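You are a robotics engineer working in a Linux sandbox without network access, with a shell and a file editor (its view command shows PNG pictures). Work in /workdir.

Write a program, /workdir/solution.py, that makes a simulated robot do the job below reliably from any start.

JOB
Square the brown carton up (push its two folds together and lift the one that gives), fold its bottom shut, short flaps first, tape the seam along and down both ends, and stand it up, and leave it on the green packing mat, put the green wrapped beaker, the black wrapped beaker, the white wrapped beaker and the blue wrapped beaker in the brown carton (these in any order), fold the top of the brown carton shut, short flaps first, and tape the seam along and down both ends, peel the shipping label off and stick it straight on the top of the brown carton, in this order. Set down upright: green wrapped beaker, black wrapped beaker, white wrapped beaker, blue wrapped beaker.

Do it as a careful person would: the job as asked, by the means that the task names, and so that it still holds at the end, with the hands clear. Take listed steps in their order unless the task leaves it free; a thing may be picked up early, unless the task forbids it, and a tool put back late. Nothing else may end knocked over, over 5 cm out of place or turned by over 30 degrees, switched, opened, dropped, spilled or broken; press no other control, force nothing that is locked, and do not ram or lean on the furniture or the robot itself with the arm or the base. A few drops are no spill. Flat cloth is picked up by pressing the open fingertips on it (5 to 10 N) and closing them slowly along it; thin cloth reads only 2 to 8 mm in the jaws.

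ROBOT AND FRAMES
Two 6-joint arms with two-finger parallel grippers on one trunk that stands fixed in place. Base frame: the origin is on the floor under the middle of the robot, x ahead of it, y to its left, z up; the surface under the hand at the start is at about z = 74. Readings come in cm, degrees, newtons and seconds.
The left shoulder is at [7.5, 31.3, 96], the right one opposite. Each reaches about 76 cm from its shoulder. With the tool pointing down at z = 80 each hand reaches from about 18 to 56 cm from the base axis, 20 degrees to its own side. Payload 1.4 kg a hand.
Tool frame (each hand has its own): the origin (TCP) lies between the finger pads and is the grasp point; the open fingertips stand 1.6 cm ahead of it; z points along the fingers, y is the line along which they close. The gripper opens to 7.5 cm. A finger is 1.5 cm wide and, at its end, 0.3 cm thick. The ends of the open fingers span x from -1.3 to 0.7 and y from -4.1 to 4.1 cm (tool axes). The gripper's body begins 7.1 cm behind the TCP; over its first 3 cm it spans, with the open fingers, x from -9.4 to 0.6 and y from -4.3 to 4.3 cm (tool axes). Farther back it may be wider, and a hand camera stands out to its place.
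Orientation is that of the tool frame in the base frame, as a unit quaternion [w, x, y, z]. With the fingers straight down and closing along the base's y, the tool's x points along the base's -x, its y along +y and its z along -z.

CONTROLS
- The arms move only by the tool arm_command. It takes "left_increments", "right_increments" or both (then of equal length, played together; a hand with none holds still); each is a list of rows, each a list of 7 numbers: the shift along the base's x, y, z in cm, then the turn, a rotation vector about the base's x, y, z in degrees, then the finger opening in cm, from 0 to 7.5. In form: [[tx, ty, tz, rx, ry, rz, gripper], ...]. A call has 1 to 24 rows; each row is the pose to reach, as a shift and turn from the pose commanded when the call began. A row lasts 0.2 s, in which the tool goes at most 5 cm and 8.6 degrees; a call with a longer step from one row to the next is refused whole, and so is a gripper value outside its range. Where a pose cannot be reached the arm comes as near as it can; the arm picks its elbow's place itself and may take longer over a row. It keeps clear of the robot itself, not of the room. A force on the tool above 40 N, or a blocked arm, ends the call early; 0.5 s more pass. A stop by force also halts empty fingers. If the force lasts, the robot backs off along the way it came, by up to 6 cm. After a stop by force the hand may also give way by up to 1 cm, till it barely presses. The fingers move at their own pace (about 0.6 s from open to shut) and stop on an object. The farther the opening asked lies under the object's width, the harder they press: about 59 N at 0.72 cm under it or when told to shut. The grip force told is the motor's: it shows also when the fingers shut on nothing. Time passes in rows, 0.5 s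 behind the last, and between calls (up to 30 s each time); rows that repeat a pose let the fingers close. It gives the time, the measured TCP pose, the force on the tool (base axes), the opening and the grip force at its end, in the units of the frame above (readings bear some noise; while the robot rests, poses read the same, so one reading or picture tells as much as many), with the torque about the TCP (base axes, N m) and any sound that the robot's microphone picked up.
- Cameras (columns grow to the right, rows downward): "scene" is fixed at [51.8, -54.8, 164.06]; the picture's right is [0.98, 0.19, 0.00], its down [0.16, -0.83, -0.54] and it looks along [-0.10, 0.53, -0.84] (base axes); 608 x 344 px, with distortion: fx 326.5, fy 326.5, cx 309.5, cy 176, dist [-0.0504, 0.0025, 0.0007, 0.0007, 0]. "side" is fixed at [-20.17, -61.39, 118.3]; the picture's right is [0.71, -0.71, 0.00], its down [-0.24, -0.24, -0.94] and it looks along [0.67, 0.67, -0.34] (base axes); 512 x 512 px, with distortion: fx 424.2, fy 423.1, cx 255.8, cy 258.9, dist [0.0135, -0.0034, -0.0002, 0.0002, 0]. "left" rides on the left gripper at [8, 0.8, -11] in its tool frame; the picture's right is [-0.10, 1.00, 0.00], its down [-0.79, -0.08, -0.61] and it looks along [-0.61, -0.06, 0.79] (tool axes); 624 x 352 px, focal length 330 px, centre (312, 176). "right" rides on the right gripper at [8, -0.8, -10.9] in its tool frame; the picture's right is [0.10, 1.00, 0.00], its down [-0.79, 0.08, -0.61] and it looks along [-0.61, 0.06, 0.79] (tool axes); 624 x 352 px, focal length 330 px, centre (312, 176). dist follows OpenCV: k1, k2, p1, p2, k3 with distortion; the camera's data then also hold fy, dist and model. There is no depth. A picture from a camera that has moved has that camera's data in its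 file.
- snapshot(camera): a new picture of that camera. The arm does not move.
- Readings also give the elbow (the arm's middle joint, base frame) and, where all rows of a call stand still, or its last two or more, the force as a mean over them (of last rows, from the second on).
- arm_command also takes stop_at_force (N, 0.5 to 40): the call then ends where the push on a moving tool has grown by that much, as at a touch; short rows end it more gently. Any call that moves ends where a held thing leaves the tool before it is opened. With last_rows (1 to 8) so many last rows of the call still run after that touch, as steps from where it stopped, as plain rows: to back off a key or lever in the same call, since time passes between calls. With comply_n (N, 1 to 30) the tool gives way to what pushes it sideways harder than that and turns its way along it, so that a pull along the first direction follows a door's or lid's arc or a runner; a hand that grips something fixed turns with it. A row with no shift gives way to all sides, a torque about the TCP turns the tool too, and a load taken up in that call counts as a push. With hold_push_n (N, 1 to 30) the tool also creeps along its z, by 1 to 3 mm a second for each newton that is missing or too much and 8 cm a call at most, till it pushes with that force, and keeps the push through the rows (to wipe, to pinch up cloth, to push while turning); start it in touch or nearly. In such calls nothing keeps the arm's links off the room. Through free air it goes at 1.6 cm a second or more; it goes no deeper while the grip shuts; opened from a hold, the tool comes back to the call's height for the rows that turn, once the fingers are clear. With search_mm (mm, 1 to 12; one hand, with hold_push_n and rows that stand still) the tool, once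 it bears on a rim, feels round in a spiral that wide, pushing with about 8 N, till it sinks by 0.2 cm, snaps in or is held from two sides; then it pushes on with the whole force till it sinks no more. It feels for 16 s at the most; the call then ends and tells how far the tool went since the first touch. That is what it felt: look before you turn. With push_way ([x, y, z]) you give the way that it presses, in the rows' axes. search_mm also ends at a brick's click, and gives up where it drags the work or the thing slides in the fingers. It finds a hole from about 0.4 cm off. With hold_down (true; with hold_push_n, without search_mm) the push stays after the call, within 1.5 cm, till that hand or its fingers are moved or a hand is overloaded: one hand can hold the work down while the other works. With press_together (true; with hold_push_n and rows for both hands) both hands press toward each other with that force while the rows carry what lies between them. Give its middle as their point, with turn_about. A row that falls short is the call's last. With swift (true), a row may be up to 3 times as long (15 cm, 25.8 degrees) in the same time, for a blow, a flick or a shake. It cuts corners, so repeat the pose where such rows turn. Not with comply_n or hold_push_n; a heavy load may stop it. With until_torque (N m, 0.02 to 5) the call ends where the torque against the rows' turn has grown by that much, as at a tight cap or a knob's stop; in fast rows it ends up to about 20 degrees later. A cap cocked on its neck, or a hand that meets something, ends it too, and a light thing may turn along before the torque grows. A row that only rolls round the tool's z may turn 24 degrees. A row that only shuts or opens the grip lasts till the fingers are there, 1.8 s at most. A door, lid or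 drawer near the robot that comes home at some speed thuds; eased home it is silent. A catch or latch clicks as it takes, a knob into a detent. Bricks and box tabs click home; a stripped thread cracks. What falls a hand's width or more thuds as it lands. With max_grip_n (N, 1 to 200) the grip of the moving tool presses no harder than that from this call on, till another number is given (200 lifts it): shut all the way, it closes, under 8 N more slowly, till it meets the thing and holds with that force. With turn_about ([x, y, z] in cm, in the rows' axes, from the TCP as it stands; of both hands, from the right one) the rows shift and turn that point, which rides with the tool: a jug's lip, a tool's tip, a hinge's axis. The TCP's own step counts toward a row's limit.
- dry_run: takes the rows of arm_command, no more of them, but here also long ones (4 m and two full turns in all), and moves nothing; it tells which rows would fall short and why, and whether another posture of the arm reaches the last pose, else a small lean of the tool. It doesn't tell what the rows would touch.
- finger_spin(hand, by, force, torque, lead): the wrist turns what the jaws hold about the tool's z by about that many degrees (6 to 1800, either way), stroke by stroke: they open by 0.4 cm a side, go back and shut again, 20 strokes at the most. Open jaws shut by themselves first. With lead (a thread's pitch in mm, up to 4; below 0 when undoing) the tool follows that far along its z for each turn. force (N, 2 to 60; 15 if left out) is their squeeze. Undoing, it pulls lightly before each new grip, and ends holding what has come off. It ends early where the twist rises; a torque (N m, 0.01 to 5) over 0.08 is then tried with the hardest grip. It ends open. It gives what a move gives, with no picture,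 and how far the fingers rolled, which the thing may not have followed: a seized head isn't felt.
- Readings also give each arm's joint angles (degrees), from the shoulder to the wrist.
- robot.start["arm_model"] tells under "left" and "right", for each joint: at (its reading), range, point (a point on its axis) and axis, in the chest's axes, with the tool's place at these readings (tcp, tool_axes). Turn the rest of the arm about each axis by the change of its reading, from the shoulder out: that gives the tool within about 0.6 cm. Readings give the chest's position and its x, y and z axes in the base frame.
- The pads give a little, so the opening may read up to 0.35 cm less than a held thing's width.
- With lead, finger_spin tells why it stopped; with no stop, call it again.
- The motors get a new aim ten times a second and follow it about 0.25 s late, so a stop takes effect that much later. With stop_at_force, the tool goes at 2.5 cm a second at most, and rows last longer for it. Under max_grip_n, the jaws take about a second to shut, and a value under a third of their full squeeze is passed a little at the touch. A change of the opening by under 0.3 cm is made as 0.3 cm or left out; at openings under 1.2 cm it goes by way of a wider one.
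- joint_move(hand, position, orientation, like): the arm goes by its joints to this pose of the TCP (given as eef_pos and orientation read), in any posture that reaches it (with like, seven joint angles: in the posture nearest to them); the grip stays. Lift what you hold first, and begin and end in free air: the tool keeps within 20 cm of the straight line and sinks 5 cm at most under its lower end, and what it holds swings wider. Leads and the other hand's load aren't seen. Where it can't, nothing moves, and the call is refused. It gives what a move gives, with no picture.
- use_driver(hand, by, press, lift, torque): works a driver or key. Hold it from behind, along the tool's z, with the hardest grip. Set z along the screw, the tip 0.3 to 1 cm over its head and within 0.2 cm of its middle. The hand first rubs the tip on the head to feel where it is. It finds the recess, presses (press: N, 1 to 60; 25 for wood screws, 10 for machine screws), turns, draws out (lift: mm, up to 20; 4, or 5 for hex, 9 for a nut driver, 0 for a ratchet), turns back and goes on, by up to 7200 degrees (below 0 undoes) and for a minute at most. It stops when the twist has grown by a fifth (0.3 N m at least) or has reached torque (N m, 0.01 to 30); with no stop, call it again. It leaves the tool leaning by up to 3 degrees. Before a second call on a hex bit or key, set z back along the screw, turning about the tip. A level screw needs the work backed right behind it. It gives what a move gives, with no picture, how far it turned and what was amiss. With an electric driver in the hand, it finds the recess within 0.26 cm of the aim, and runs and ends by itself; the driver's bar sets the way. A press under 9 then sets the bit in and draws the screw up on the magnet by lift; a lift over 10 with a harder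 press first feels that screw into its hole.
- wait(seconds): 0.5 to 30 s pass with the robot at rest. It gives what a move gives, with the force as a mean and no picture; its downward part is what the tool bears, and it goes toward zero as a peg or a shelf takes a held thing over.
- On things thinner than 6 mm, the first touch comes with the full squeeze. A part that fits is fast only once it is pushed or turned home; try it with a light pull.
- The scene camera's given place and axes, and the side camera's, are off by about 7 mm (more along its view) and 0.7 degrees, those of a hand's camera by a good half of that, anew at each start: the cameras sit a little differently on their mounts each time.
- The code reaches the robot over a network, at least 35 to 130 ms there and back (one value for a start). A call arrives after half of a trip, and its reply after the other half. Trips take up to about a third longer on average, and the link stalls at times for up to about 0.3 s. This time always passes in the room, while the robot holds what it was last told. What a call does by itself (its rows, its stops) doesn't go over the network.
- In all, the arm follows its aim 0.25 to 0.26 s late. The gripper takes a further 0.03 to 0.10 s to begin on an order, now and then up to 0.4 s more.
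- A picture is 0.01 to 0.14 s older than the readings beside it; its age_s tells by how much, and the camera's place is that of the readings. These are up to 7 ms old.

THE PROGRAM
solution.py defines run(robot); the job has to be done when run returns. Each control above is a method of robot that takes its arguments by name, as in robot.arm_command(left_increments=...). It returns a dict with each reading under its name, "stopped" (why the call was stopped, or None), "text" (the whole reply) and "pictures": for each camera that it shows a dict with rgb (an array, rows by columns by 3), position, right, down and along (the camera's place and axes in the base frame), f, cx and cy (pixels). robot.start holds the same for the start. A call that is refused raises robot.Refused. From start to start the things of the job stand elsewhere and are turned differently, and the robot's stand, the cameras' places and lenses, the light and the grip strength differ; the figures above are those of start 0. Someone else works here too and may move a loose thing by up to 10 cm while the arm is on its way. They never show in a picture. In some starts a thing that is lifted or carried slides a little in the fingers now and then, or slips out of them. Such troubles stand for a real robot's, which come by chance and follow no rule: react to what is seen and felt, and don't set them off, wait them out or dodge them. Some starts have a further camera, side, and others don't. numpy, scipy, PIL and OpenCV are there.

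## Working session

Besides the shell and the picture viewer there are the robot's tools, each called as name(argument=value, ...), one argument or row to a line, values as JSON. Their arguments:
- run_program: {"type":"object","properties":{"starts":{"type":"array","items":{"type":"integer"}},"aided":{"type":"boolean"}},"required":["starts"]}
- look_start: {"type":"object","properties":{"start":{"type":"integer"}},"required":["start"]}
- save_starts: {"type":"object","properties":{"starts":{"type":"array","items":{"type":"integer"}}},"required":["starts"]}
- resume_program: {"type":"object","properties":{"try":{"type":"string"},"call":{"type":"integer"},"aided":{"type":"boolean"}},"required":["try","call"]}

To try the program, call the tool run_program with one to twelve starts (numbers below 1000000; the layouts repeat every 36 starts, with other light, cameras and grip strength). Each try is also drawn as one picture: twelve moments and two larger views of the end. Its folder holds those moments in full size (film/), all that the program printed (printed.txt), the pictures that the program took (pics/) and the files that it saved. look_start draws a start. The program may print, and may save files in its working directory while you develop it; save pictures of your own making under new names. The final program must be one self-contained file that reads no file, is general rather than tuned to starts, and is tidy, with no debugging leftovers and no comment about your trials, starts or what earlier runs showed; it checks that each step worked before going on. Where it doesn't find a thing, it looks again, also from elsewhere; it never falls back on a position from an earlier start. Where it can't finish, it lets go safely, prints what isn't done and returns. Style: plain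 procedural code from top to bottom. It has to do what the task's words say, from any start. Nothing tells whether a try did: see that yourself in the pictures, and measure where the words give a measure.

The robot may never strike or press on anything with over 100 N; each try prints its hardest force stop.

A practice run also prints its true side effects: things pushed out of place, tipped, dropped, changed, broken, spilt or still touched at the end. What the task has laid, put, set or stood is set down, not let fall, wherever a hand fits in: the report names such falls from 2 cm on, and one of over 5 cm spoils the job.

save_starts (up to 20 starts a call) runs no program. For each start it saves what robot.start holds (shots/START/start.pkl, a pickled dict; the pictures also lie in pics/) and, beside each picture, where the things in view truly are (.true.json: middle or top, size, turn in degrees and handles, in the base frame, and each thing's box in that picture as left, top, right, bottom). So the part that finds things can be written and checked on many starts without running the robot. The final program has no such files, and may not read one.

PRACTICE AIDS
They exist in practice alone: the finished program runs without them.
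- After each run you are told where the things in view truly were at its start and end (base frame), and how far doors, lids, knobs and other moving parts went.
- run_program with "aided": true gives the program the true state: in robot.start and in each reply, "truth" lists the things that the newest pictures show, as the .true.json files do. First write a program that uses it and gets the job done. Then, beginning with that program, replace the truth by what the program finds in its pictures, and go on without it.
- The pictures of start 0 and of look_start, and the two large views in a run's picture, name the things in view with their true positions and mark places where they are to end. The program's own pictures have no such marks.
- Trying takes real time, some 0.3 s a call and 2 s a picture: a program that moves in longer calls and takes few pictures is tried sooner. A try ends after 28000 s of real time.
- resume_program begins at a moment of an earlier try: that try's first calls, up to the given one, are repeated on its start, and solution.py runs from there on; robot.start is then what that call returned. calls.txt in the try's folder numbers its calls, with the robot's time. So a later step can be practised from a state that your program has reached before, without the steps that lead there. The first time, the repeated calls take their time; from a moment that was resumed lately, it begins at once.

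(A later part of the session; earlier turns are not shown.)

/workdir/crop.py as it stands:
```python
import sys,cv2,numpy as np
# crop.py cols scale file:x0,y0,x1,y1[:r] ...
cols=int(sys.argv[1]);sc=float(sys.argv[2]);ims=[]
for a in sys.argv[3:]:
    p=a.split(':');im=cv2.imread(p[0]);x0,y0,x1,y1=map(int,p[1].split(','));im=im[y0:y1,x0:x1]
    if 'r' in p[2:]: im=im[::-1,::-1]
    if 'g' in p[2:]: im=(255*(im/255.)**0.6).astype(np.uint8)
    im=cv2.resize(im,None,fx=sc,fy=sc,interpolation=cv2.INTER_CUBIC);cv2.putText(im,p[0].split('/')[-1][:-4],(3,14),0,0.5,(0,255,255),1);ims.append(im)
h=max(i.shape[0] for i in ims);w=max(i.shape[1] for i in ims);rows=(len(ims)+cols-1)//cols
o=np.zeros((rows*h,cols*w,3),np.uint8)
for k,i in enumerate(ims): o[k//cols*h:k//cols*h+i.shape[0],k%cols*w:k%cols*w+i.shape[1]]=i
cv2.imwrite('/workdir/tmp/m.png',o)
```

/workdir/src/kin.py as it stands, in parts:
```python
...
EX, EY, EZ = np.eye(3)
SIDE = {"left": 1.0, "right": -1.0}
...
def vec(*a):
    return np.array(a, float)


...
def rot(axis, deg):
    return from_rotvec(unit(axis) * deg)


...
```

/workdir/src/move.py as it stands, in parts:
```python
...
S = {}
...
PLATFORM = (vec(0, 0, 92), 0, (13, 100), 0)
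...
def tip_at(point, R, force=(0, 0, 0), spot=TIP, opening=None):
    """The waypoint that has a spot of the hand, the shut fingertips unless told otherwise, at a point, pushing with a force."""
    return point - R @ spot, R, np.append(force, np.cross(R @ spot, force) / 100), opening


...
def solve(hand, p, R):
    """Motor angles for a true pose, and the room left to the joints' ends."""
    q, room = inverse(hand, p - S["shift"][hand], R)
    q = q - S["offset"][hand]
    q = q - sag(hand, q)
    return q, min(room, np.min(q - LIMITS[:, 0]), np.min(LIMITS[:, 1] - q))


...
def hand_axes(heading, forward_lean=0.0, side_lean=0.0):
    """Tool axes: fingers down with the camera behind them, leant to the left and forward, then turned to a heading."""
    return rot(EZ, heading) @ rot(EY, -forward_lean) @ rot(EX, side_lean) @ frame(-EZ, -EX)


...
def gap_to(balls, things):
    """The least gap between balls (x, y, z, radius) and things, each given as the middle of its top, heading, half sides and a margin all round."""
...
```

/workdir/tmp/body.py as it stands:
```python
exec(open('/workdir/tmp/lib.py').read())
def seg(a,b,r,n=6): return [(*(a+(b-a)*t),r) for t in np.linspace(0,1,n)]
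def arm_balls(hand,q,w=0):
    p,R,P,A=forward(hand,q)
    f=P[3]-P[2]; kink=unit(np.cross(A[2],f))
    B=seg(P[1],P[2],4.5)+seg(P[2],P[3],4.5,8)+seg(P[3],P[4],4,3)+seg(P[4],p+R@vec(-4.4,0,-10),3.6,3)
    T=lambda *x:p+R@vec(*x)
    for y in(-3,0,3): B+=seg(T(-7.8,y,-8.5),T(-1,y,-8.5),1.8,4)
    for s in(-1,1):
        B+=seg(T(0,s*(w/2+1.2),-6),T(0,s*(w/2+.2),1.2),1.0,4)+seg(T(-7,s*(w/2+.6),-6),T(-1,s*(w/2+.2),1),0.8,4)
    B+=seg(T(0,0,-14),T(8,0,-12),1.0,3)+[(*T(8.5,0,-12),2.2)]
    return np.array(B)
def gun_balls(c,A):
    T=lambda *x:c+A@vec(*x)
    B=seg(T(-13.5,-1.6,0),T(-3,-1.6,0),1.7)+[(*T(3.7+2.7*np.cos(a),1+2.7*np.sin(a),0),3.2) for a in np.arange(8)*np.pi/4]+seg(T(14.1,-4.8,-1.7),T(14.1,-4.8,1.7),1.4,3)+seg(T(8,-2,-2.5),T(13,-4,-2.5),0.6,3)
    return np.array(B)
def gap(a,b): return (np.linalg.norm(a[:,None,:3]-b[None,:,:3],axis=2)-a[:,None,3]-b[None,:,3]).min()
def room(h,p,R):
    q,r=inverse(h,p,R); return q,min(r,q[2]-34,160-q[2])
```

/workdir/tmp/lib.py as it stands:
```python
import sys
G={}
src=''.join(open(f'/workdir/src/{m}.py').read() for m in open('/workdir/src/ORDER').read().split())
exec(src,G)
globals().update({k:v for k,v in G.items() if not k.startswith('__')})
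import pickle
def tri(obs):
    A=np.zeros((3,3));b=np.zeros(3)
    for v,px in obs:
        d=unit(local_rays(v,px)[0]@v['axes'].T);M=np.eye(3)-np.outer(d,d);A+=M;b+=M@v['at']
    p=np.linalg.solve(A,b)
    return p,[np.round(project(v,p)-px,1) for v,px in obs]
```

run_program(
  starts=[1,2,4,6,20,26,33],
  aided=true,
)

```text
start 1: the program ran to its end; ended at 1400 s after 579 calls; force stops 0; side effects: none; picture: runs/087_start1/film.png
truly, at the start (base frame, cm): brown carton middle [45.6, -1.2, 74.4], turned -87.0 degrees; green packing mat top [42.5, -5.0, 74.2], turned -90.0 degrees; green wrapped beaker middle [39.5, 22.9, 77.6], turned 113.0 degrees; brown carton inside top [41.1, -1.4, 82.0], turned -87.0 degrees; black wrapped beaker middle [30.7, 34.4, 77.6], turned -84.0 degrees; white wrapped beaker middle [49.7, 40.9, 77.6], turned -169.0 degrees; blue wrapped beaker middle [38.9, 33.4, 77.6], turned 131.0 degrees; shipping label middle [60.2, 26.6, 81.5], turned -99.0 degrees; brown carton left bottom flap middle [37.0, 2.0, 75.0], turned to 0.0 degrees (shut 90.0, open 0.0); brown carton front bottom flap middle [36.7, -1.6, 74.4], turned to 0.0 degrees (shut 90.0, open 0.0); brown carton left wall middle [45.4, 2.3, 75.0], turned to 2.0 degrees (shut 90.0, open 0.0); brown carton back bottom flap middle [37.4, -16.5, 75.3], turned to 0.0 degrees (shut 90.0, open 0.0); brown carton back wall middle [46.3, -16.1, 75.3], turned to 178.0 degrees (shut 90.0, open 0.0); brown carton left top flap middle [53.9, 2.7, 75.0], turned to 0.0 degrees (shut 90.0, open 0.0); brown carton front top flap middle [54.5, -0.8, 74.4], turned to 0.0 degrees (shut 90.0, open 0.0); brown carton right wall middle [46.5, -19.7, 74.6], turned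 to 2.0 degrees (shut 90.0, open 0.0)
truly, at the end (base frame, cm): brown carton middle [51.8, -9.8, 79.4], turned -86.0 degrees; green packing mat top [42.5, -5.0, 74.2], turned -90.0 degrees; green wrapped beaker middle [48.2, -17.2, 78.5], turned 65.0 degrees; brown carton inside top [44.1, -10.3, 75.0], turned -86.0 degrees; black wrapped beaker middle [47.7, -10.6, 78.1], turned 163.0 degrees; white wrapped beaker middle [40.8, -10.9, 78.2], turned 128.0 degrees; blue wrapped beaker middle [41.3, -17.5, 78.5], turned 58.0 degrees; shipping label middle [47.6, -10.6, 84.7], turned -176.0 degrees; red tape gun middle [50.4, -42.1, 76.9], turned 5.0 degrees; brown carton right top flap middle [44.6, -17.8, 84.1], turned to 89.9 degrees (shut 90.0, open 0.0); brown carton right wall middle [44.9, -21.6, 79.4], turned to 89.3 degrees (shut 90.0, open 0.0); brown carton back top flap middle [40.3, -10.8, 84.5], turned to 90.2 degrees (shut 90.0, open 0.0); brown carton back wall middle [36.5, -11.0, 79.4], turned to 90.7 degrees (shut 90.0, open 0.0); brown carton front top flap middle [48.0, -10.1, 84.5], turned to 90.2 degrees (shut 90.0, open 0.0); label feeder middle [62.8, 26.2, 77.7], turned -99.0 degrees; brown carton back bottom flap middle [40.3, -10.8, 74.4], turned to 90.0 degrees (shut 90.0, open 0.0)
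truly, parts that move: brown carton left bottom flap turns from 90 (shut) to 0 (open) degrees: 0 at the start, 0 to 146 on the way, 89.7 at the end; brown carton front bottom flap turns from 90 (shut) to 0 (open) degrees: 0 at the start, 0 to 90.3 on the way, 90 at the end; brown carton left wall turns from 90 (shut) to 0 (open) degrees: 2 at the start, 2 to 135 on the way, 89.3 at the end; brown carton back bottom flap turns from 90 (shut) to 0 (open) degrees: 0 at the start, -0.6 to 90.3 on the way, 90 at the end; brown carton back wall turns from 90 (shut) to 0 (open) degrees: 178 at the start, 45 to 178 on the way, 90.7 at the end; brown carton left top flap turns from 90 (shut) to 0 (open) degrees: 0 at the start, 0 to 146 on the way, 89.9 at the end; brown carton front top flap turns from 90 (shut) to 0 (open) degrees: 0 at the start, -13.1 to 90.3 on the way, 90.2 at the end; brown carton right wall turns from 90 (shut) to 0 (open) degrees: 2 at the start, 2 to 135 on the way, 89.3 at the end

start 2: the program ran to its end; ended at 495 s after 199 calls; force stops 0; side effects: none; picture: runs/087_start2/film.png
truly, at the start (base frame, cm): brown carton middle [39.8, -20.9, 74.4], turned 30.0 degrees; green packing mat top [42.5, -20.0, 74.2], turned -90.0 degrees; green wrapped beaker middle [29.1, 5.2, 77.6], turned -40.0 degrees; brown carton inside top [42.0, -24.8, 82.1], turned 30.0 degrees; black wrapped beaker middle [41.7, 30.4, 77.6], turned -3.0 degrees; white wrapped beaker middle [47.3, 7.6, 77.6], turned -52.0 degrees; blue wrapped beaker middle [31.8, 24.9, 77.6], turned -65.0 degrees; shipping label middle [60.7, 10.4, 81.5], turned -77.0 degrees; brown carton left top flap middle [32.5, -15.3, 75.0], turned to 0.0 degrees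 (shut 90.0, open 0.0); brown carton front top flap middle [35.4, -13.2, 74.4], turned to 0.1 degrees (shut 90.0, open 0.0); brown carton left wall middle [36.7, -22.7, 75.0], turned to 2.0 degrees (shut 90.0, open 0.0); brown carton left bottom flap middle [40.9, -30.1, 75.0], turned to 0.0 degrees (shut 90.0, open 0.0); brown carton back top flap middle [48.4, -5.8, 75.3], turned to 0.0 degrees (shut 90.0, open 0.0); brown carton front bottom flap middle [44.2, -28.7, 74.4], turned to 0.0 degrees (shut 90.0, open 0.0); brown carton back wall middle [52.8, -13.5, 75.3], turned to 178.0 degrees (shut 90.0, open 0.0); brown carton right top flap middle [51.7, -4.4, 74.6], turned to 0.0 degrees (shut 90.0, open 0.0)
truly, at the end (base frame, cm): brown carton middle [46.4, -21.6, 86.8], turned -37.0 degrees; green packing mat top [42.5, -20.0, 74.2], turned -90.0 degrees; green wrapped beaker middle [29.3, 13.5, 77.6], turned -29.0 degrees; brown carton inside top [51.1, -15.5, 91.3], turned -37.0 degrees; black wrapped beaker middle [41.7, 30.4, 77.6], turned -3.0 degrees; white wrapped beaker middle [46.7, 10.8, 77.6], turned -50.0 degrees; blue wrapped beaker middle [31.8, 24.9, 77.6], turned -65.0 degrees; shipping label middle [60.7, 10.4, 81.5], turned -77.0 degrees; brown carton front bottom flap middle [46.5, -21.5, 95.7], turned to 1.4 degrees (shut 90.0, open 0.0); brown carton left bottom flap middle [44.3, -11.1, 95.3], turned to 1.0 degrees (shut 90.0, open 0.0); brown carton left wall middle [44.3, -11.0, 86.8], turned to 65.3 degrees (shut 90.0, open 0.0); brown carton front top flap middle [46.4, -21.6, 78.0], turned to -0.5 degrees (shut 90.0, open 0.0); brown carton left top flap middle [44.3, -11.1, 78.4], turned to 0.3 degrees (shut 90.0, open 0.0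); brown carton back bottom flap middle [59.9, -14.2, 95.7], turned to -1.2 degrees (shut 90.0, open 0.0); brown carton right bottom flap middle [61.9, -24.7, 95.3], turned to 1.3 degrees (shut 90.0, open 0.0); brown carton back wall middle [59.9, -14.2, 86.8], turned to 114.7 degrees (shut 90.0, open 0.0)
truly, parts that move: brown carton left top flap turns from 90 (shut) to 0 (open) degrees: 0 at the start, 0 to 0.5 on the way, 0.3 at the end; brown carton front top flap turns from 90 (shut) to 0 (open) degrees: 0.1 at the start, -1.5 to 1.3 on the way, -0.5 at the end; brown carton left wall turns from 90 (shut) to 0 (open) degrees: 2 at the start, 2 to 92.6 on the way, 65.3 at the end; brown carton left bottom flap turns from 90 (shut) to 0 (open) degrees: 0 at the start, -1.6 to 4.4 on the way, 1 at the end; brown carton back top flap turns from 90 (shut) to 0 (open) degrees: 0 at the start, 0 to 0.6 on the way, 0.6 at the end; brown carton front bottom flap turns from 90 (shut) to 0 (open) degrees: 0 at the start, -0.1 to 7.9 on the way, 1.4 at the end; brown carton back wall turns from 90 (shut) to 0 (open) degrees: 178 at the start, 45 to 178 on the way, 114.7 at the end; brown carton right top flap turns from 90 (shut) to 0 (open) degrees: 0 at the start, -0.1 to 0 on the way, -0 at the end

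start 4: the program ran to its end; ended at 354 s after 151 calls; force stops 0; side effects: carton back bottom is still touched; picture: runs/087_start4/film.png
truly, at the start (base frame, cm): brown carton middle [54.8, -16.4, 74.4], turned -94.0 degrees; green packing mat top [52.5, -20.0, 74.2], turned -90.0 degrees; green wrapped beaker middle [37.1, 3.9, 77.7], turned -51.0 degrees; brown carton inside top [50.4, -16.0, 82.0], turned -94.0 degrees; black wrapped beaker middle [42.7, 23.9, 77.6], turned 112.0 degrees; white wrapped beaker middle [47.4, 8.2, 77.6], turned 161.0 degrees; blue wrapped beaker middle [56.5, 12.5, 77.6], turned 42.0 degrees; shipping label middle [68.7, 16.4, 81.5], turned -54.0 degrees; brown carton left bottom flap middle [46.6, -12.2, 75.0], turned to 0.0 degrees (shut 90.0, open 0.0); brown carton front bottom flap middle [46.0, -15.7, 74.4], turned to 0.0 degrees (shut 90.0, open 0.0); brown carton back bottom flap middle [44.9, -30.6, 75.3], turned to 0.0 degrees (shut 90.0, open 0.0); brown carton left wall middle [55.1, -12.8, 75.0], turned to 2.0 degrees (shut 90.0, open 0.0); brown carton right bottom flap middle [45.0, -34.2, 74.6], turned to -0.0 degrees (shut 90.0, open 0.0)
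truly, at the end (base frame, cm): brown carton middle [34.8, -17.4, 75.1], turned -93.0 degrees; green packing mat top [52.5, -20.0, 74.2], turned -90.0 degrees; green wrapped beaker middle [52.7, 23.1, 77.6], turned -21.0 degrees; brown carton inside top [27.3, -17.1, 79.9], turned -93.0 degrees; black wrapped beaker middle [42.7, 23.9, 77.6], turned 112.0 degrees; white wrapped beaker middle [45.0, 10.8, 77.6], turned 162.0 degrees; blue wrapped beaker middle [56.5, 12.5, 77.6], turned 42.0 degrees; shipping label middle [68.7, 16.4, 81.5], turned -54.0 degrees; brown carton back top flap middle [35.7, -19.3, 92.7], turned to 0.2 degrees (shut 90.0, open 0.0); brown carton back wall middle [27.8, -18.8, 88.7], turned to 95.6 degrees (shut 90.0, open 0.0); brown carton back bottom flap middle [19.9, -18.3, 84.7], turned to 1.0 degrees (shut 90.0, open 0.0); brown carton right top flap middle [38.3, -29.7, 85.4], turned to -0.0 degrees (shut 90.0, open 0.0); brown carton right wall middle [30.8, -29.3, 81.6], turned to 84.4 degrees (shut 90.0, open 0.0); brown carton left top flap middle [39.4, -7.4, 86.0], turned to -0.0 degrees (shut 90.0, open 0.0); brown carton right bottom flap middle [23.2, -28.8, 77.8], turned to -0.0 degrees (shut 90.0, open 0.0); brown carton left wall middle [31.8, -6.9, 82.2], turned to 84.4 degrees (shut 90.0, open 0.0)
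truly, parts that move: brown carton left bottom flap turns from 90 (shut) to 0 (open) degrees: 0 at the start, 0 to 0.4 on the way, 0.3 at the end; brown carton front bottom flap turns from 90 (shut) to 0 (open) degrees: 0 at the start, 0 to 0.1 on the way, 0.1 at the end; brown carton back bottom flap turns from 90 (shut) to 0 (open) degrees: 0 at the start, 0 to 1 on the way, 1 at the end; brown carton left wall turns from 90 (shut) to 0 (open) degrees: 2 at the start, 2 to 92.5 on the way, 84.4 at the end; brown carton right bottom flap turns from 90 (shut) to 0 (open) degrees: -0 at the start, -0 to -0 on the way, -0 at the end; brown carton right wall turns from 90 (shut) to 0 (open) degrees: 2 at the start, 2 to 135 on the way, 84.4 at the end; brown carton back wall turns from 90 (shut) to 0 (open) degrees: 178 at the start, 45 to 178 on the way, 95.6 at the end; brown carton right top flap turns from 90 (shut) to 0 (open) degrees: -0 at the start, -0 to -0 on the way, -0 at the end

start 6: the program ran to its end; ended at 1360 s after 573 calls; force stops 0; side effects: carton front top is still touched; picture: runs/087_start6/film.png
truly, at the start (base frame, cm): brown carton middle [52.3, -4.0, 74.4], turned -106.0 degrees; green packing mat top [47.5, -10.0, 74.2], turned -90.0 degrees; green wrapped beaker middle [37.5, 19.4, 77.6], turned -106.0 degrees; brown carton inside top [48.0, -2.8, 82.0], turned -106.0 degrees; black wrapped beaker middle [34.5, 35.3, 77.6], turned -174.0 degrees; white wrapped beaker middle [36.4, 27.1, 77.6], turned 94.0 degrees; blue wrapped beaker middle [31.3, 0.5, 77.7], turned 20.0 degrees; shipping label middle [55.4, 23.6, 81.5], turned -58.0 degrees; brown carton back bottom flap middle [39.7, -16.1,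 75.3], turned to 0.0 degrees (shut 90.0, open 0.0); brown carton right bottom flap middle [39.2, -19.6, 74.6], turned to -0.0 degrees (shut 90.0, open 0.0); brown carton front bottom flap middle [43.7, -1.6, 74.4], turned to 0.0 degrees (shut 90.0, open 0.0); brown carton left bottom flap middle [45.1, 1.7, 75.0], turned to 0.0 degrees (shut 90.0, open 0.0); label feeder middle [57.6, 24.9, 77.7], turned -58.0 degrees; brown carton back wall middle [48.3, -18.4, 75.3], turned to 178.0 degrees (shut 90.0, open 0.0); brown carton left wall middle [53.2, -0.6, 75.0], turned to 2.0 degrees (shut 90.0, open 0.0); brown carton back top flap middle [56.9, -20.8, 75.3], turned to 0.0 degrees (shut 90.0, open 0.0)
truly, at the end (base frame, cm): brown carton middle [27.1, 43.3, 89.9], turned 26.0 degrees; green packing mat top [47.5, -10.0, 74.2], turned -90.0 degrees; green wrapped beaker middle [34.7, 41.0, 86.2], turned 8.0 degrees; brown carton inside top [30.8, 41.2, 82.1], turned 26.0 degrees; black wrapped beaker middle [33.3, 35.9, 81.6], turned -161.0 degrees; white wrapped beaker middle [38.0, 38.0, 83.5], turned -173.0 degrees; blue wrapped beaker middle [30.2, 39.0, 84.4], turned 118.0 degrees; shipping label middle [55.4, 23.6, 81.5], turned -58.0 degrees; brown carton front top flap middle [26.5, 39.4, 97.4], turned to -35.0 degrees (shut 90.0, open 0.0); brown carton right top flap middle [38.6, 37.4, 93.1], turned to 54.1 degrees (shut 90.0, open 0.0); brown carton right wall middle [40.9, 43.1, 88.8], turned to 88.1 degrees (shut 90.0, open 0.0); brown carton front bottom flap middle [28.8, 44.0, 83.8], turned to 89.8 degrees (shut 90.0, open 0.0); brown carton right bottom flap middle [37.4, 44.4, 84.0], turned to 89.7 degrees (shut 90.0, open 0.0); brown carton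 back top flap middle [35.8, 27.9, 88.1], turned to 0.8 degrees (shut 90.0, open 0.0); brown carton left top flap middle [22.4, 28.5, 88.9], turned to 6.2 degrees (shut 90.0, open 0.0); brown carton back bottom flap middle [33.1, 39.3, 79.5], turned to 89.9 degrees (shut 90.0, open 0.0)
truly, parts that move: brown carton back bottom flap turns from 90 (shut) to 0 (open) degrees: 0 at the start, -0.7 to 90.3 on the way, 89.9 at the end; brown carton right bottom flap turns from 90 (shut) to 0 (open) degrees: -0 at the start, -0 to 144.6 on the way, 89.7 at the end; brown carton front bottom flap turns from 90 (shut) to 0 (open) degrees: 0 at the start, 0 to 90.3 on the way, 89.8 at the end; brown carton left bottom flap turns from 90 (shut) to 0 (open) degrees: 0 at the start, 0 to 144.9 on the way, 89.7 at the end; brown carton back wall turns from 90 (shut) to 0 (open) degrees: 178 at the start, 45 to 178 on the way, 92.1 at the end; brown carton left wall turns from 90 (shut) to 0 (open) degrees: 2 at the start, 2 to 135 on the way, 88 at the end; brown carton back top flap turns from 90 (shut) to 0 (open) degrees: 0 at the start, 0 to 9.7 on the way, 0.8 at the end; brown carton left top flap turns from 90 (shut) to 0 (open) degrees: 0 at the start, 0 to 101.9 on the way, 6.2 at the end

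start 20: the program ran to its end; ended at 669 s after 281 calls; force stops 0; side effects: none; picture: runs/087_start20/film.png
truly, at the start (base frame, cm): brown carton middle [42.8, -21.3, 74.4], turned -68.0 degrees; green packing mat top [42.5, -25.0, 74.2], turned -90.0 degrees; green wrapped beaker middle [31.8, 5.5, 77.6], turned 164.0 degrees; brown carton inside top [38.7, -23.0, 82.0], turned -68.0 degrees; black wrapped beaker middle [29.2, 15.1, 77.6], turned 10.0 degrees; white wrapped beaker middle [41.5, 1.9, 77.6], turned -13.0 degrees; blue wrapped beaker middle [39.8, 16.6, 77.6], turned -140.0 degrees; shipping label middle [52.7, 12.2, 81.5], turned -93.0 degrees; brown carton left bottom flap middle [33.6, -21.3, 75.0], turned to 0.0 degrees (shut 90.0, open 0.0); brown carton front bottom flap middle [34.6, -24.7, 74.4], turned to 0.0 degrees (shut 90.0, open 0.0); brown carton left wall middle [41.5, -18.1, 75.0], turned to 2.0 degrees (shut 90.0, open 0.0); brown carton left top flap middle [49.3, -14.8, 75.0], turned to 0.0 degrees (shut 90.0, open 0.0); brown carton front top flap middle [51.0, -17.9, 74.4], turned to 0.0 degrees (shut 90.0, open 0.0); brown carton back bottom flap middle [40.3, -38.5, 75.3], turned to 0.0 degrees (shut 90.0, open 0.0); brown carton back wall middle [48.5, -35.2, 75.3], turned to 178.0 degrees (shut 90.0, open 0.0); brown carton right bottom flap middle [42.0, -41.6, 74.6], turned to -0.0 degrees (shut 90.0, open 0.0)
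truly, at the end (base frame, cm): brown carton middle [18.7, 5.4, 86.1], turned -77.0 degrees; green packing mat top [42.5, -25.0, 74.2], turned -90.0 degrees; green wrapped beaker middle [36.6, 10.4, 77.6], turned 165.0 degrees; brown carton inside top [25.9, 7.1, 90.9], turned -77.0 degrees; black wrapped beaker middle [27.6, 22.3, 77.6], turned 14.0 degrees; white wrapped beaker middle [42.0, 6.1, 77.6], turned -10.0 degrees; blue wrapped beaker middle [39.8, 16.6, 77.6], turned -140.0 degrees; shipping label middle [52.7, 12.2, 81.5], turned -93.0 degrees; brown carton right wall middle [28.6, -3.4, 86.5], turned to 92.4 degrees (shut 90.0, open 0.0); brown carton right bottom flap middle [27.4, 0.2, 91.2], turned to 88.8 degrees (shut 90.0, open 0.0); brown carton left wall middle [23.5, 18.3, 86.3], turned to 92.4 degrees (shut 90.0, open 0.0); brown carton left bottom flap middle [24.3, 14.7, 91.1], turned to 88.8 degrees (shut 90.0, open 0.0); brown carton front bottom flap middle [21.3, 6.1, 93.6], turned to 52.1 degrees (shut 90.0, open 0.0); brown carton right top flap middle [29.0, -3.4, 78.0], turned to 0.8 degrees (shut 90.0, open 0.0); brown carton left top flap middle [23.9, 18.3, 77.8], turned to 1.0 degrees (shut 90.0, open 0.0); brown carton back bottom flap middle [30.2, 8.8, 94.0], turned to 52.4 degrees (shut 90.0, open 0.0)
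truly, parts that move: brown carton left bottom flap turns from 90 (shut) to 0 (open) degrees: 0 at the start, 0 to 144 on the way, 88.8 at the end; brown carton front bottom flap turns from 90 (shut) to 0 (open) degrees: 0 at the start, 0 to 90.3 on the way, 52.1 at the end; brown carton left wall turns from 90 (shut) to 0 (open) degrees: 2 at the start, 2 to 92.5 on the way, 92.4 at the end; brown carton left top flap turns from 90 (shut) to 0 (open) degrees: 0 at the start, 0 to 1 on the way, 1 at the end; brown carton front top flap turns from 90 (shut) to 0 (open) degrees: 0 at the start, -0.8 to 2.4 on the way, 1.3 at the end; brown carton back bottom flap turns from 90 (shut) to 0 (open) degrees: 0 at the start, 0 to 90.3 on the way, 52.4 at the end; brown carton back wall turns from 90 (shut) to 0 (open) degrees: 178 at the start, 45 to 178 on the way, 87.6 at the end; brown carton right bottom flap turns from 90 (shut) to 0 (open) degrees: -0 at the start, -0 to 142 on the way, 88.8 at the end

start 26: the program ran to its end; ended at 396 s after 185 calls; force stops 0; side effects: none; picture: runs/087_start26/film.png
truly, at the start (base frame, cm): brown carton middle [33.8, -5.5, 74.4], turned -20.0 degrees; green packing mat top [37.5, -15.0, 74.2], turned -90.0 degrees; green wrapped beaker middle [31.3, 27.0, 77.6], turned -22.0 degrees; brown carton inside top [32.3, -9.7, 82.0], turned -20.0 degrees; black wrapped beaker middle [22.4, 33.2, 77.6], turned 164.0 degrees; white wrapped beaker middle [35.1, 17.0, 77.6], turned -178.0 degrees; blue wrapped beaker middle [25.0, 12.9, 77.6], turned 27.0 degrees; shipping label middle [50.8, 20.2, 81.5], turned -74.0 degrees; brown carton left bottom flap middle [27.6, -12.3, 75.0], turned to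 0.0 degrees (shut 90.0, open 0.0); brown carton left wall middle [30.5, -4.3, 75.0], turned to 2.0 degrees (shut 90.0, open 0.0); brown carton front bottom flap middle [30.8, -13.8, 74.4], turned to 0.0 degrees (shut 90.0, open 0.0); brown carton left top flap middle [33.4, 3.7, 75.0], turned to 0.0 degrees (shut 90.0, open 0.0); brown carton front top flap middle [36.8, 2.9, 74.4], turned to 0.0 degrees (shut 90.0, open 0.0); label feeder middle [53.2, 20.9, 77.7], turned -74.0 degrees; brown carton back bottom flap middle [44.9, -18.9, 75.3], turned to 0.0 degrees (shut 90.0, open 0.0); brown carton back wall middle [47.9, -10.6, 75.3], turned to 178.0 degrees (shut 90.0, open 0.0)
truly, at the end (base frame, cm): brown carton middle [44.7, -14.5, 74.4], turned -93.0 degrees; green packing mat top [37.5, -15.0, 74.2], turned -90.0 degrees; green wrapped beaker middle [31.3, 27.0, 77.6], turned -22.0 degrees; brown carton inside top [40.2, -14.2, 82.0], turned -93.0 degrees; black wrapped beaker middle [22.4, 33.2, 77.6], turned 164.0 degrees; white wrapped beaker middle [35.8, 18.1, 77.6], turned -174.0 degrees; blue wrapped beaker middle [40.3, 30.8, 77.6], turned 102.0 degrees; shipping label middle [50.8, 20.2, 81.5], turned -74.0 degrees; brown carton left wall middle [44.9, -11.0, 75.0], turned to 2.0 degrees (shut 90.0, open 0.0); brown carton left bottom flap middle [36.4, -10.5, 75.0], turned to 0.1 degrees (shut 90.0, open 0.0); red tape gun middle [42.4, -51.5, 76.9], turned 1.0 degrees; brown carton front bottom flap middle [35.8, -14.0, 74.4], turned to 0.2 degrees (shut 90.0, open 0.0); brown carton left top flap middle [53.3, -11.4, 75.0], turned to 0.2 degrees (shut 90.0, open 0.0); brown carton right wall middle [43.7, -33.0, 74.6], turned to 2.0 degrees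 (shut 90.0, open 0.0); brown carton front top flap middle [53.5, -14.9, 74.4], turned to 0.1 degrees (shut 90.0, open 0.0); brown carton back wall middle [43.9, -29.4, 75.3], turned to 178.0 degrees (shut 90.0, open 0.0)
truly, parts that move: brown carton left bottom flap turns from 90 (shut) to 0 (open) degrees: 0 at the start, 0 to 0.1 on the way, 0.1 at the end; brown carton left wall turns from 90 (shut) to 0 (open) degrees: 2 at the start, 2 to 2 on the way, 2 at the end; brown carton front bottom flap turns from 90 (shut) to 0 (open) degrees: 0 at the start, 0 to 0.2 on the way, 0.2 at the end; brown carton left top flap turns from 90 (shut) to 0 (open) degrees: 0 at the start, 0 to 0.3 on the way, 0.2 at the end; brown carton front top flap turns from 90 (shut) to 0 (open) degrees: 0 at the start, 0 to 0.2 on the way, 0.1 at the end; brown carton back bottom flap turns from 90 (shut) to 0 (open) degrees: 0 at the start, 0 to 0.4 on the way, 0.4 at the end; brown carton back wall turns from 90 (shut) to 0 (open) degrees: 178 at the start, 178 to 178 on the way, 178 at the end; brown carton back top flap turns from 90 (shut) to 0 (open) degrees: 0 at the start, 0 to 0.1 on the way, 0.1 at the end

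start 33: the program ran to its end; ended at 1382 s after 573 calls; force stops 0; side effects: none; picture: runs/087_start33/film.png
truly, at the start (base frame, cm): brown carton middle [47.4, -18.2, 74.4], turned -89.0 degrees; green packing mat top [47.5, -20.0, 74.2], turned -90.0 degrees; green wrapped beaker middle [40.6, 23.1, 77.6], turned 6.0 degrees; brown carton inside top [43.0, -18.3, 82.0], turned -89.0 degrees; black wrapped beaker middle [32.0, 29.1, 77.6], turned -173.0 degrees; white wrapped beaker middle [37.6, 6.2, 77.6], turned 152.0 degrees; blue wrapped beaker middle [48.6, 11.6, 77.6], turned -164.0 degrees; shipping label middle [64.6, 13.3, 81.5], turned -116.0 degrees; brown carton left bottom flap middle [38.9, -14.8, 75.0], turned to 0.0 degrees (shut 90.0, open 0.0); brown carton front bottom flap middle [38.6, -18.4, 74.4], turned to 0.0 degrees (shut 90.0, open 0.0); brown carton left wall middle [47.4, -14.7, 75.0], turned to 2.0 degrees (shut 90.0, open 0.0); brown carton back bottom flap middle [38.7, -33.3, 75.3], turned to 0.0 degrees (shut 90.0, open 0.0); brown carton right bottom flap middle [39.2, -36.8, 74.6], turned to -0.0 degrees (shut 90.0, open 0.0); brown carton left top flap middle [55.9, -14.6, 75.0], turned to 0.0 degrees (shut 90.0, open 0.0); brown carton back wall middle [47.6, -33.2, 75.3], turned to 178.0 degrees (shut 90.0, open 0.0); brown carton front top flap middle [56.3, -18.1, 74.4], turned to 0.0 degrees (shut 90.0, open 0.0)
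truly, at the end (base frame, cm): brown carton middle [51.4, -12.2, 79.4], turned -85.0 degrees; green packing mat top [47.5, -20.0, 74.2], turned -90.0 degrees; green wrapped beaker middle [47.1, -13.1, 78.1], turned -50.0 degrees; brown carton inside top [43.8, -12.8, 75.0], turned -85.0 degrees; black wrapped beaker middle [40.0, -13.9, 78.1], turned 120.0 degrees; white wrapped beaker middle [47.7, -19.8, 78.5], turned 122.0 degrees; blue wrapped beaker middle [40.4, -20.4, 78.5], turned 149.0 degrees; shipping label middle [46.8, -13.7, 84.7], turned -176.0 degrees; brown carton right top flap middle [44.3, -20.5, 84.1], turned to 89.9 degrees (shut 90.0, open 0.0); brown carton right wall middle [44.7, -24.3, 79.4], turned to 87.4 degrees (shut 90.0, open 0.0); brown carton back top flap middle [40.0, -13.8, 84.5], turned to 90.2 degrees (shut 90.0, open 0.0); red tape gun middle [49.8, -56.4, 76.9], turned 9.0 degrees; brown carton back wall middle [36.2, -14.1, 79.4], turned to 92.6 degrees (shut 90.0, open 0.0); brown carton right bottom flap middle [44.3, -20.5, 74.7], turned to 89.7 degrees (shut 90.0, open 0.0); brown carton front top flap middle [47.6, -12.5, 84.5], turned to 90.2 degrees (shut 90.0, open 0.0); brown carton back bottom flap middle [40.0, -13.8, 74.4], turned to 90.0 degrees (shut 90.0, open 0.0)
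truly, parts that move: brown carton left bottom flap turns from 90 (shut) to 0 (open) degrees: 0 at the start, 0 to 146.5 on the way, 89.7 at the end; brown carton front bottom flap turns from 90 (shut) to 0 (open) degrees: 0 at the start, -0.4 to 90.3 on the way, 90 at the end; brown carton left wall turns from 90 (shut) to 0 (open) degrees: 2 at the start, 2 to 92.8 on the way, 87.4 at the end; brown carton back bottom flap turns from 90 (shut) to 0 (open) degrees: 0 at the start, -0.6 to 90.3 on the way, 90 at the end; brown carton right bottom flap turns from 90 (shut) to 0 (open) degrees: -0 at the start, -0 to 143.1 on the way, 89.7 at the end; brown carton left top flap turns from 90 (shut) to 0 (open) degrees: 0 at the start, 0 to 145.7 on the way, 89.9 at the end; brown carton back wall turns from 90 (shut) to 0 (open) degrees: 178 at the start, 45 to 178 on the way, 92.6 at the end; brown carton front top flap turns from 90 (shut) to 0 (open) degrees: 0 at the start, -3.4 to 90.3 on the way, 90.2 at the end
```

```bash
cd /workdir; for s in 2 4 26 20 6; do echo "== $s"; grep -v "^ *$" runs/087_start$s/printed.txt | sed 's/; the commanded pose is now the measured one//; s/ | *$//' | cut -c1-190 | tail -n +2 | head -48; done
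```

```text
== 2
  gun [ 46.9 -56.5  76.9] 21
[s1 68]   flat c [46.3 -17.2 74.8] h-60 tilt90 th2 f=0 l=0
  flat c [46.3 -17.2 74.8] h-60 tilt90 th2 f=0 l=0
  flat c [45.7 -19.5 74.8] h-90 tilt90 th2 b=0 f=0 l=0
  flat c [45.5 -21.9 74.8] h35 tilt90 th2 b=0 f=0 l=0 r=-0
  flat c [44.7 -25.3 74.8] h-10 tilt90 th2 b=0 f=0 l=0 r=0
  flat c [43.9 -24.0 74.8] h4 tilt90 th2 b=0 f=0 l=0 r=0
span 34.3
  lying c [43.9 -13.5 82.1] h3 tilt90 th93 b=0 f=0 l=-0 r=0
[s2 156] lean 70 -8
  bottom open c [44.9 -16.7 86.8] h3 tilt0 th81 b=0 f=0 l=-0 r=0
  gun [ 46.9 -56.5  76.9] 21
[s3 179]   bottom half c [53.1 -17.9 86.8] h53 tilt0 th65 b=-1 f=1 l=1 r=1
FAILED Failed('truth says not bottom half') [('stage_bottom_flaps', 1431), ('find_carton', 656), ('stub', 1668)]
== 4
  gun [ 62.6 -53.2  76.9] 10
[s1 68]   flat c [54.3 -23.8 74.8] h-4 tilt90 th2 b=0 f=0 l=0 r=-0
  flat c [54.3 -23.8 74.8] h-4 tilt90 th2 b=0 f=0 l=0 r=-0
  flat c [50.5 -24.4 74.8] h-3 tilt90 th2 b=0 f=0 l=0 r=-0
  flat c [46.6 -25.0 74.8] h1 tilt90 th2 b=0 f=0 l=0 r=-0
span 33.8
  lying c [46.7 -14.6 82.1] h-1 tilt90 th92 b=0 f=0 l=0 r=-0
[s2 138] lean 70 4
  bottom open c [31.3 -18.1 81.9] h-3 tilt63 th84 b=1 l=0 r=-0
FAILED Failed('truth says not bottom open') [('stage_stand', 1423), ('quarter_turn', 1363), ('find_carton', 656), ('stub', 1668)]
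== 26
  gun [ 42.4 -51.5  76.9] 1
[s1 67]   flat c [40.9 -8.0 74.8] h70 tilt90 th2 b=0 f=0 l=0
  flat c [40.9 -8.0 74.8] h70 tilt90 th2 b=0 f=0 l=0
   #101 left SHORT: row 9 (row 9: the arm would meet the robot's body; short by 0.6 cm and 0.0 degrees)
   #102 left SHORT: row 1 (row 1: the arm would meet the robot's body; short by 0.7 cm and 1.0 degrees)
   #103 left SHORT: row 1 (row 1: the arm would meet the robot's body; short by 1.1 cm and 2.0 degrees)
   #104 left SHORT: row 1 (row 1: the arm would meet the robot's body; short by 0.4 cm and 0.0 degrees)
  flat c [43.7 -11.9 74.8] h15 tilt90 th2 b=0 f=0 l=0 r=-0
  flat c [44.7 -14.3 74.8] h0 tilt90 th2 b=0 f=0 l=0 r=0
  flat c [44.6 -17.4 74.8] h-0 tilt90 th2 b=0 f=0 l=0 r=0
span 26.6
  flat c [44.6 -11.2 74.8] h-8 tilt90 th2 b=0 f=0 l=0 r=0
  flat c [44.3 -19.7 74.8] h0 tilt90 th2 b=0 f=0 l=0 r=0
   #153 stopped in row 10 (right hand): the arm was blocked (hand on something outside)
   #154 stopped in row 9 (right hand): the arm was blocked (hand on something outside)
span 23.8
  flat c [43.8 -21.0 74.8] h-1 tilt90 th2 b=0 f=0 l=0 r=0
   #168 stopped in row 9 (right hand): the arm was blocked (hand on something outside)
span 22.6
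  flat c [44.1 -19.8 74.8] h-2 tilt90 th2 b=0 f=0 l=0 r=0
span 21.9
FAILED Failed('the carton did not open') [('stage_square', 1419), ('square_up', 1347)]
== 20
  gun [ 42.5 -61.1  76.9] 3
[s1 69]   flat c [45.7 -28.2 74.8] h22 tilt90 th2 b=0 f=0 l=0 r=-0
  flat c [45.7 -28.2 74.8] h22 tilt90 th2 b=0 f=0 l=0 r=-0
  flat c [43.9 -29.8 74.8] h-8 tilt90 th2 b=0 f=0 l=0 r=0
  flat c [43.8 -29.3 74.8] h-4 tilt90 th2 b=0 f=0 l=0 r=0
span 34.0
  lying c [45.0 -19.7 82.1] h-5 tilt90 th92 b=0 f=0 l=0 r=0
[s2 138] lean 70 -4
  bottom open c [46.3 -21.3 86.8] h12 tilt0 th81 b=-0 f=0 l=0 r=0
  gun [ 42.5 -61.1  76.9] 3
[s3 161]   bottom open c [43.0 -21.5 86.8] h1 tilt0 th89 b=-0 f=0 l=0 r=0
  bottom half c [43.1 -21.3 86.8] h1 tilt0 th88 b=-0 f=0 l=87 r=86
  bottom half c [43.6 -18.0 86.8] h45 tilt0 th90 b=-0 f=0 l=87 r=86
[s4 207]   gun [ 45.2 -52.6  77. ] 43
   #241 stopped in row 15 (left hand): the arm was blocked (hand on something outside)
[held0 241]   bottom shut c [26.1 7.5 86.4] h13 tilt3 th92 b=52 f=52 l=89 r=89
FAILED Failed('truth says not bottom shut') [('stage_bottom_tape', 1437), ('find_carton', 656), ('stub', 1668)]
== 6
  gun [ 55.5 -47.6  76.9] -9
[s1 70]   flat c [50.3 -11.2 74.8] h-15 tilt90 th2 b=0 f=0 l=0 r=-0
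  flat c [50.3 -11.2 74.8] h-15 tilt90 th2 b=0 f=0 l=0 r=-0
  flat c [47.7 -12.1 74.8] h-10 tilt90 th2 b=0 f=-0 l=0 r=0
  flat c [45.2 -13.2 74.8] h-3 tilt90 th2 b=0 f=0 l=0 r=0
span 34.2
  lying c [45.9 -5.0 82.1] h-2 tilt90 th92 b=0 f=1 l=0 r=-0
[s2 130] lean 70 -16
  bottom open c [44.5 -9.1 86.8] h1 tilt0 th89 b=0 f=1 l=0 r=-0
  gun [ 55.5 -47.6  76.9] -9
[s3 153]   bottom half c [44.7 -9.1 86.8] h0 tilt0 th89 b=-1 f=0 l=88 r=88
  bottom half c [43.3 -9.5 86.8] h47 tilt0 th88 b=-1 f=0 l=88 r=88
[s4 190]   gun [ 44.3 -43.4  76.9] 55
[held0 224] #232:r #235:r #236:rr #239:rrr #240:rr #243:r #244:r #246:snap   bottom shut c [43.5 -9.1 86.8] h51 tilt0 th88 b=90 f=90 l=90 r=90
[s5 262]   bottom shut c [43.3 -9.2 86.8] h2 tilt0 th88 b=90 f=90 l=90 r=90
lean 70 -20
  on its side c [43.7 -9.0 82.0] h2 tilt90 th88 b=1 f=1 l=0 r=-0
lean 62 -20
  top open c [43.4 -8.8 79.4] h0 tilt0 th88 b=1 f=1 l=0 r=-0
  top open c [43.0 -17.0 79.4] h-1 tilt0 th88 b=1 f=1 l=0 r=-0
[s6 308]   top open c [43.0 -17.0 79.4] h-1 tilt0 th88 b=1 f=1 l=0 r=-0
[s7 428]   both c [43.0 -17.0 79.4] h-1 tilt0 th88 b=1 f=-2 l=101 r=105
  free c [43.0 -17.0 79.4] h-1 tilt0 th87 b=1 f=-1 l=61 r=105
  down c [43.0 -17.0 79.4] h-1 tilt0 th87 b=1 f=-4 l=61 r=105
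  away c [46.2 -16.8 79.4] h-11 tilt0 th87 b=2 l=61 r=87
  level c [46.2 -16.8 79.4] h-11 tilt0 th87 b=5 l=61 r=87
  free c [46.6 -16.7 79.4] h-13 tilt0 th87 b=1 f=-1 l=60 r=87
  top half c [46.6 -16.7 79.4] h-13 tilt0 th87 b=1 f=-1 l=60 r=87
  top half c [43.9 -10.4 79.4] h43 tilt0 th87 b=1 f=-1 l=60 r=86
  top half c [43.6 -9.9 79.4] h46 tilt0 th87 b=1 f=-1 l=60 r=86
[s8 495]   gun [ 45.5 -43.   76.9] 55
[held1 523]   gun [ 50.5 -42.4  76.9] 5
  shut c [31.2 38.4 85.6] h-64 tilt40 th88 b=1 f=-35 l=6 r=54
FAILED Failed('truth says not shut') [('stage_top_tape', 1463), ('find_carton', 656), ('stub', 1668)]
```

```bash
cd /workdir && head -1 runs/087_start26/printed.txt; for s in 6 33; do grep -A3 "s7" runs/087_start$s/printed.txt | cut -c1-120; done; python3 - <<'E'
import glob,json
for s,n in ((6,428),(33,0)):
    c=[l.split() for l in open(f'/workdir/runs/087_start{s}/calls.txt')]
    w=[l[0] for l in c if l[3]=='wait']; print(s,w)
    f=sorted(glob.glob(f'/workdir/runs/087_start{s}/pics/*scene.png')); print([x[-13:-10] for x in f][-22:])
E
```

```text
calibrated {'left': 731, 'right': 716} 0.49 [ 37.5  -14.75   0.  ] [ 38.55 -15.13   0.49]
[s7 428]   both c [43.0 -17.0 79.4] h-1 tilt0 th88 b=1 f=-2 l=101 r=105 | 
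  free c [43.0 -17.0 79.4] h-1 tilt0 th87 b=1 f=-1 l=61 r=105 | 
  down c [43.0 -17.0 79.4] h-1 tilt0 th87 b=1 f=-4 l=61 r=105 | 
  away c [46.2 -16.8 79.4] h-11 tilt0 th87 b=2 l=61 r=87 | 
[s7 414]   both c [42.4 -16.5 79.4] h-1 tilt0 th87 b=0 l=146 r=105 | 
  free c [42.4 -16.5 79.4] h-1 tilt0 th87 b=0 f=-0 l=88 r=105 | 
  down c [42.4 -16.5 79.4] h-1 tilt0 th87 b=0 f=-3 r=105 | 
  away c [42.5 -16.5 79.4] h-1 tilt0 th87 b=47 f=-1 l=88 r=89 | 
6 ['124', '174', '208', '221', '450', '468', '520']
['174', '211', '222', '225', '299', '309', '323', '336', '346', '472', '493', '496', '498', '509', '511', '514', '519', '530', '539', '542', '607', '619']
33 ['112', '171', '205', '217', '436', '451', '486']
['180', '209', '220', '223', '296', '306', '320', '333', '459', '480', '483', '485', '493', '495', '498', '503', '513', '516', '572', '584', '610', '620']
```

```bash
cd /workdir && python3 crop.py 2 3 runs/087_start6/pics/493_scene.png:160,60,400,230 runs/087_start33/pics/480_scene.png:160,60,400,230
```

```text
(no output)
```

View /workdir/tmp/m.png

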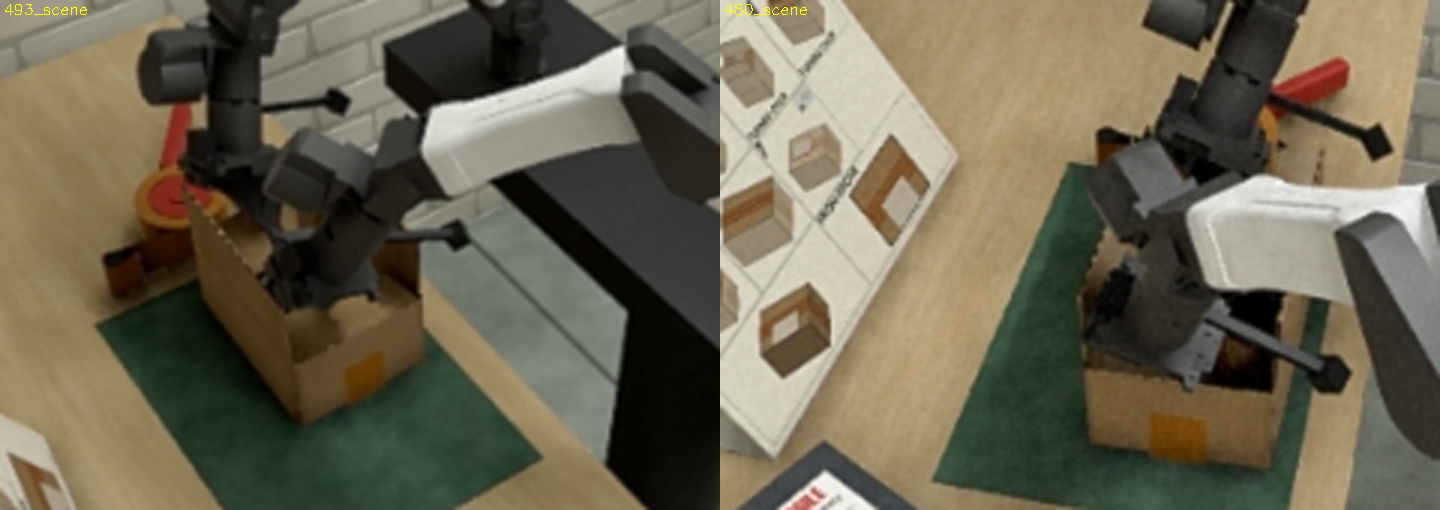

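```bash
cd /workdir && cat > tmp/turn.py <<'E'
exec(open('/workdir/tmp/body.py').read())
S.update(offset={h:np.zeros(6) for h in SIDE},shift={h:np.zeros(3) for h in SIDE})
def w(h,c,hd,lean,splay): return tip_at(c+11.35*SIDE[h]*rot(EZ,hd)@EY,hand_axes(hd,lean,-SIDE[h]*splay))
def ok(h,c,hd,lean,splay):
    p,R=w(h,c,hd,lean,splay)[:2]; q,r=solve(h,p,R); b=arm_balls(h,q)[14:]
    return r>3 and 36<q[2]<158 and (b[:,2]-b[:,3]).min()>75.3 and gap_to(b,[PLATFORM])>1
for x,y in ((42.5,-9),(43,-16.5),(45.7,-16.5),(43,-21.5),(45.7,-21.5)):
  for hd in (0,20):
    out=[]
    for splay in (36,46,56):
        hi=min(max([l for l in range(30,100,2) if ok(h,vec(x+1,y,82),hd,l,splay)],default=0) for h in SIDE)
        lo=[min([l for l in range(-50,40,2) if ok(h,vec(x-2,y,88),hd,l,splay)],default=99) for h in SIDE]
        lo2=[min([l for l in range(-50,40,2) if ok(h,vec(x,y,86.8),hd,l,splay)],default=99) for h in SIDE]
        out.append((hi,lo,lo2))
    print(x,y,hd,*out)
E
python3 tmp/turn.py
```

```text
42.5 -9 0 (72, [-28, -20], [-26, -18]) (70, [-38, -20], [-34, -18]) (66, [-48, -20], [-44, -18])
42.5 -9 20 (72, [-50, 0], [-50, 2]) (70, [-50, 6], [-50, 8]) (64, [-50, 16], [-50, 18])
43 -16.5 0 (72, [-22, -12], [-16, -10]) (70, [-36, -10], [-28, -8]) (66, [-50, -4], [-46, -2])
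43 -16.5 20 (72, [-50, 8], [-50, 10]) (70, [-50, 18], [-50, 18]) (68, [-50, 99], [-50, 99])
45.7 -16.5 0 (72, [-14, -8], [-8, -6]) (70, [-24, -6], [-18, -4]) (68, [-42, 0], [-32, 2])
45.7 -16.5 20 (72, [-50, 12], [-50, 14]) (72, [-50, 22], [-50, 24]) (68, [-50, 99], [-50, 99])
43 -21.5 0 (72, [-14, -6], [-10, -6]) (70, [-30, -2], [-22, 0]) (68, [-50, 8], [-42, 8])
43 -21.5 20 (72, [-50, 14], [-50, 14]) (72, [-50, 28], [-50, 30]) (0, [-50, 99], [-50, 99])
45.7 -21.5 0 (72, [-6, -2], [0, -2]) (70, [-18, 2], [-12, 4]) (68, [-36, 12], [-26, 12])
45.7 -21.5 20 (74, [-50, 18], [-50, 20]) (72, [-50, 34], [-50, 34]) (0, [-50, 99], [-50, 99])
```

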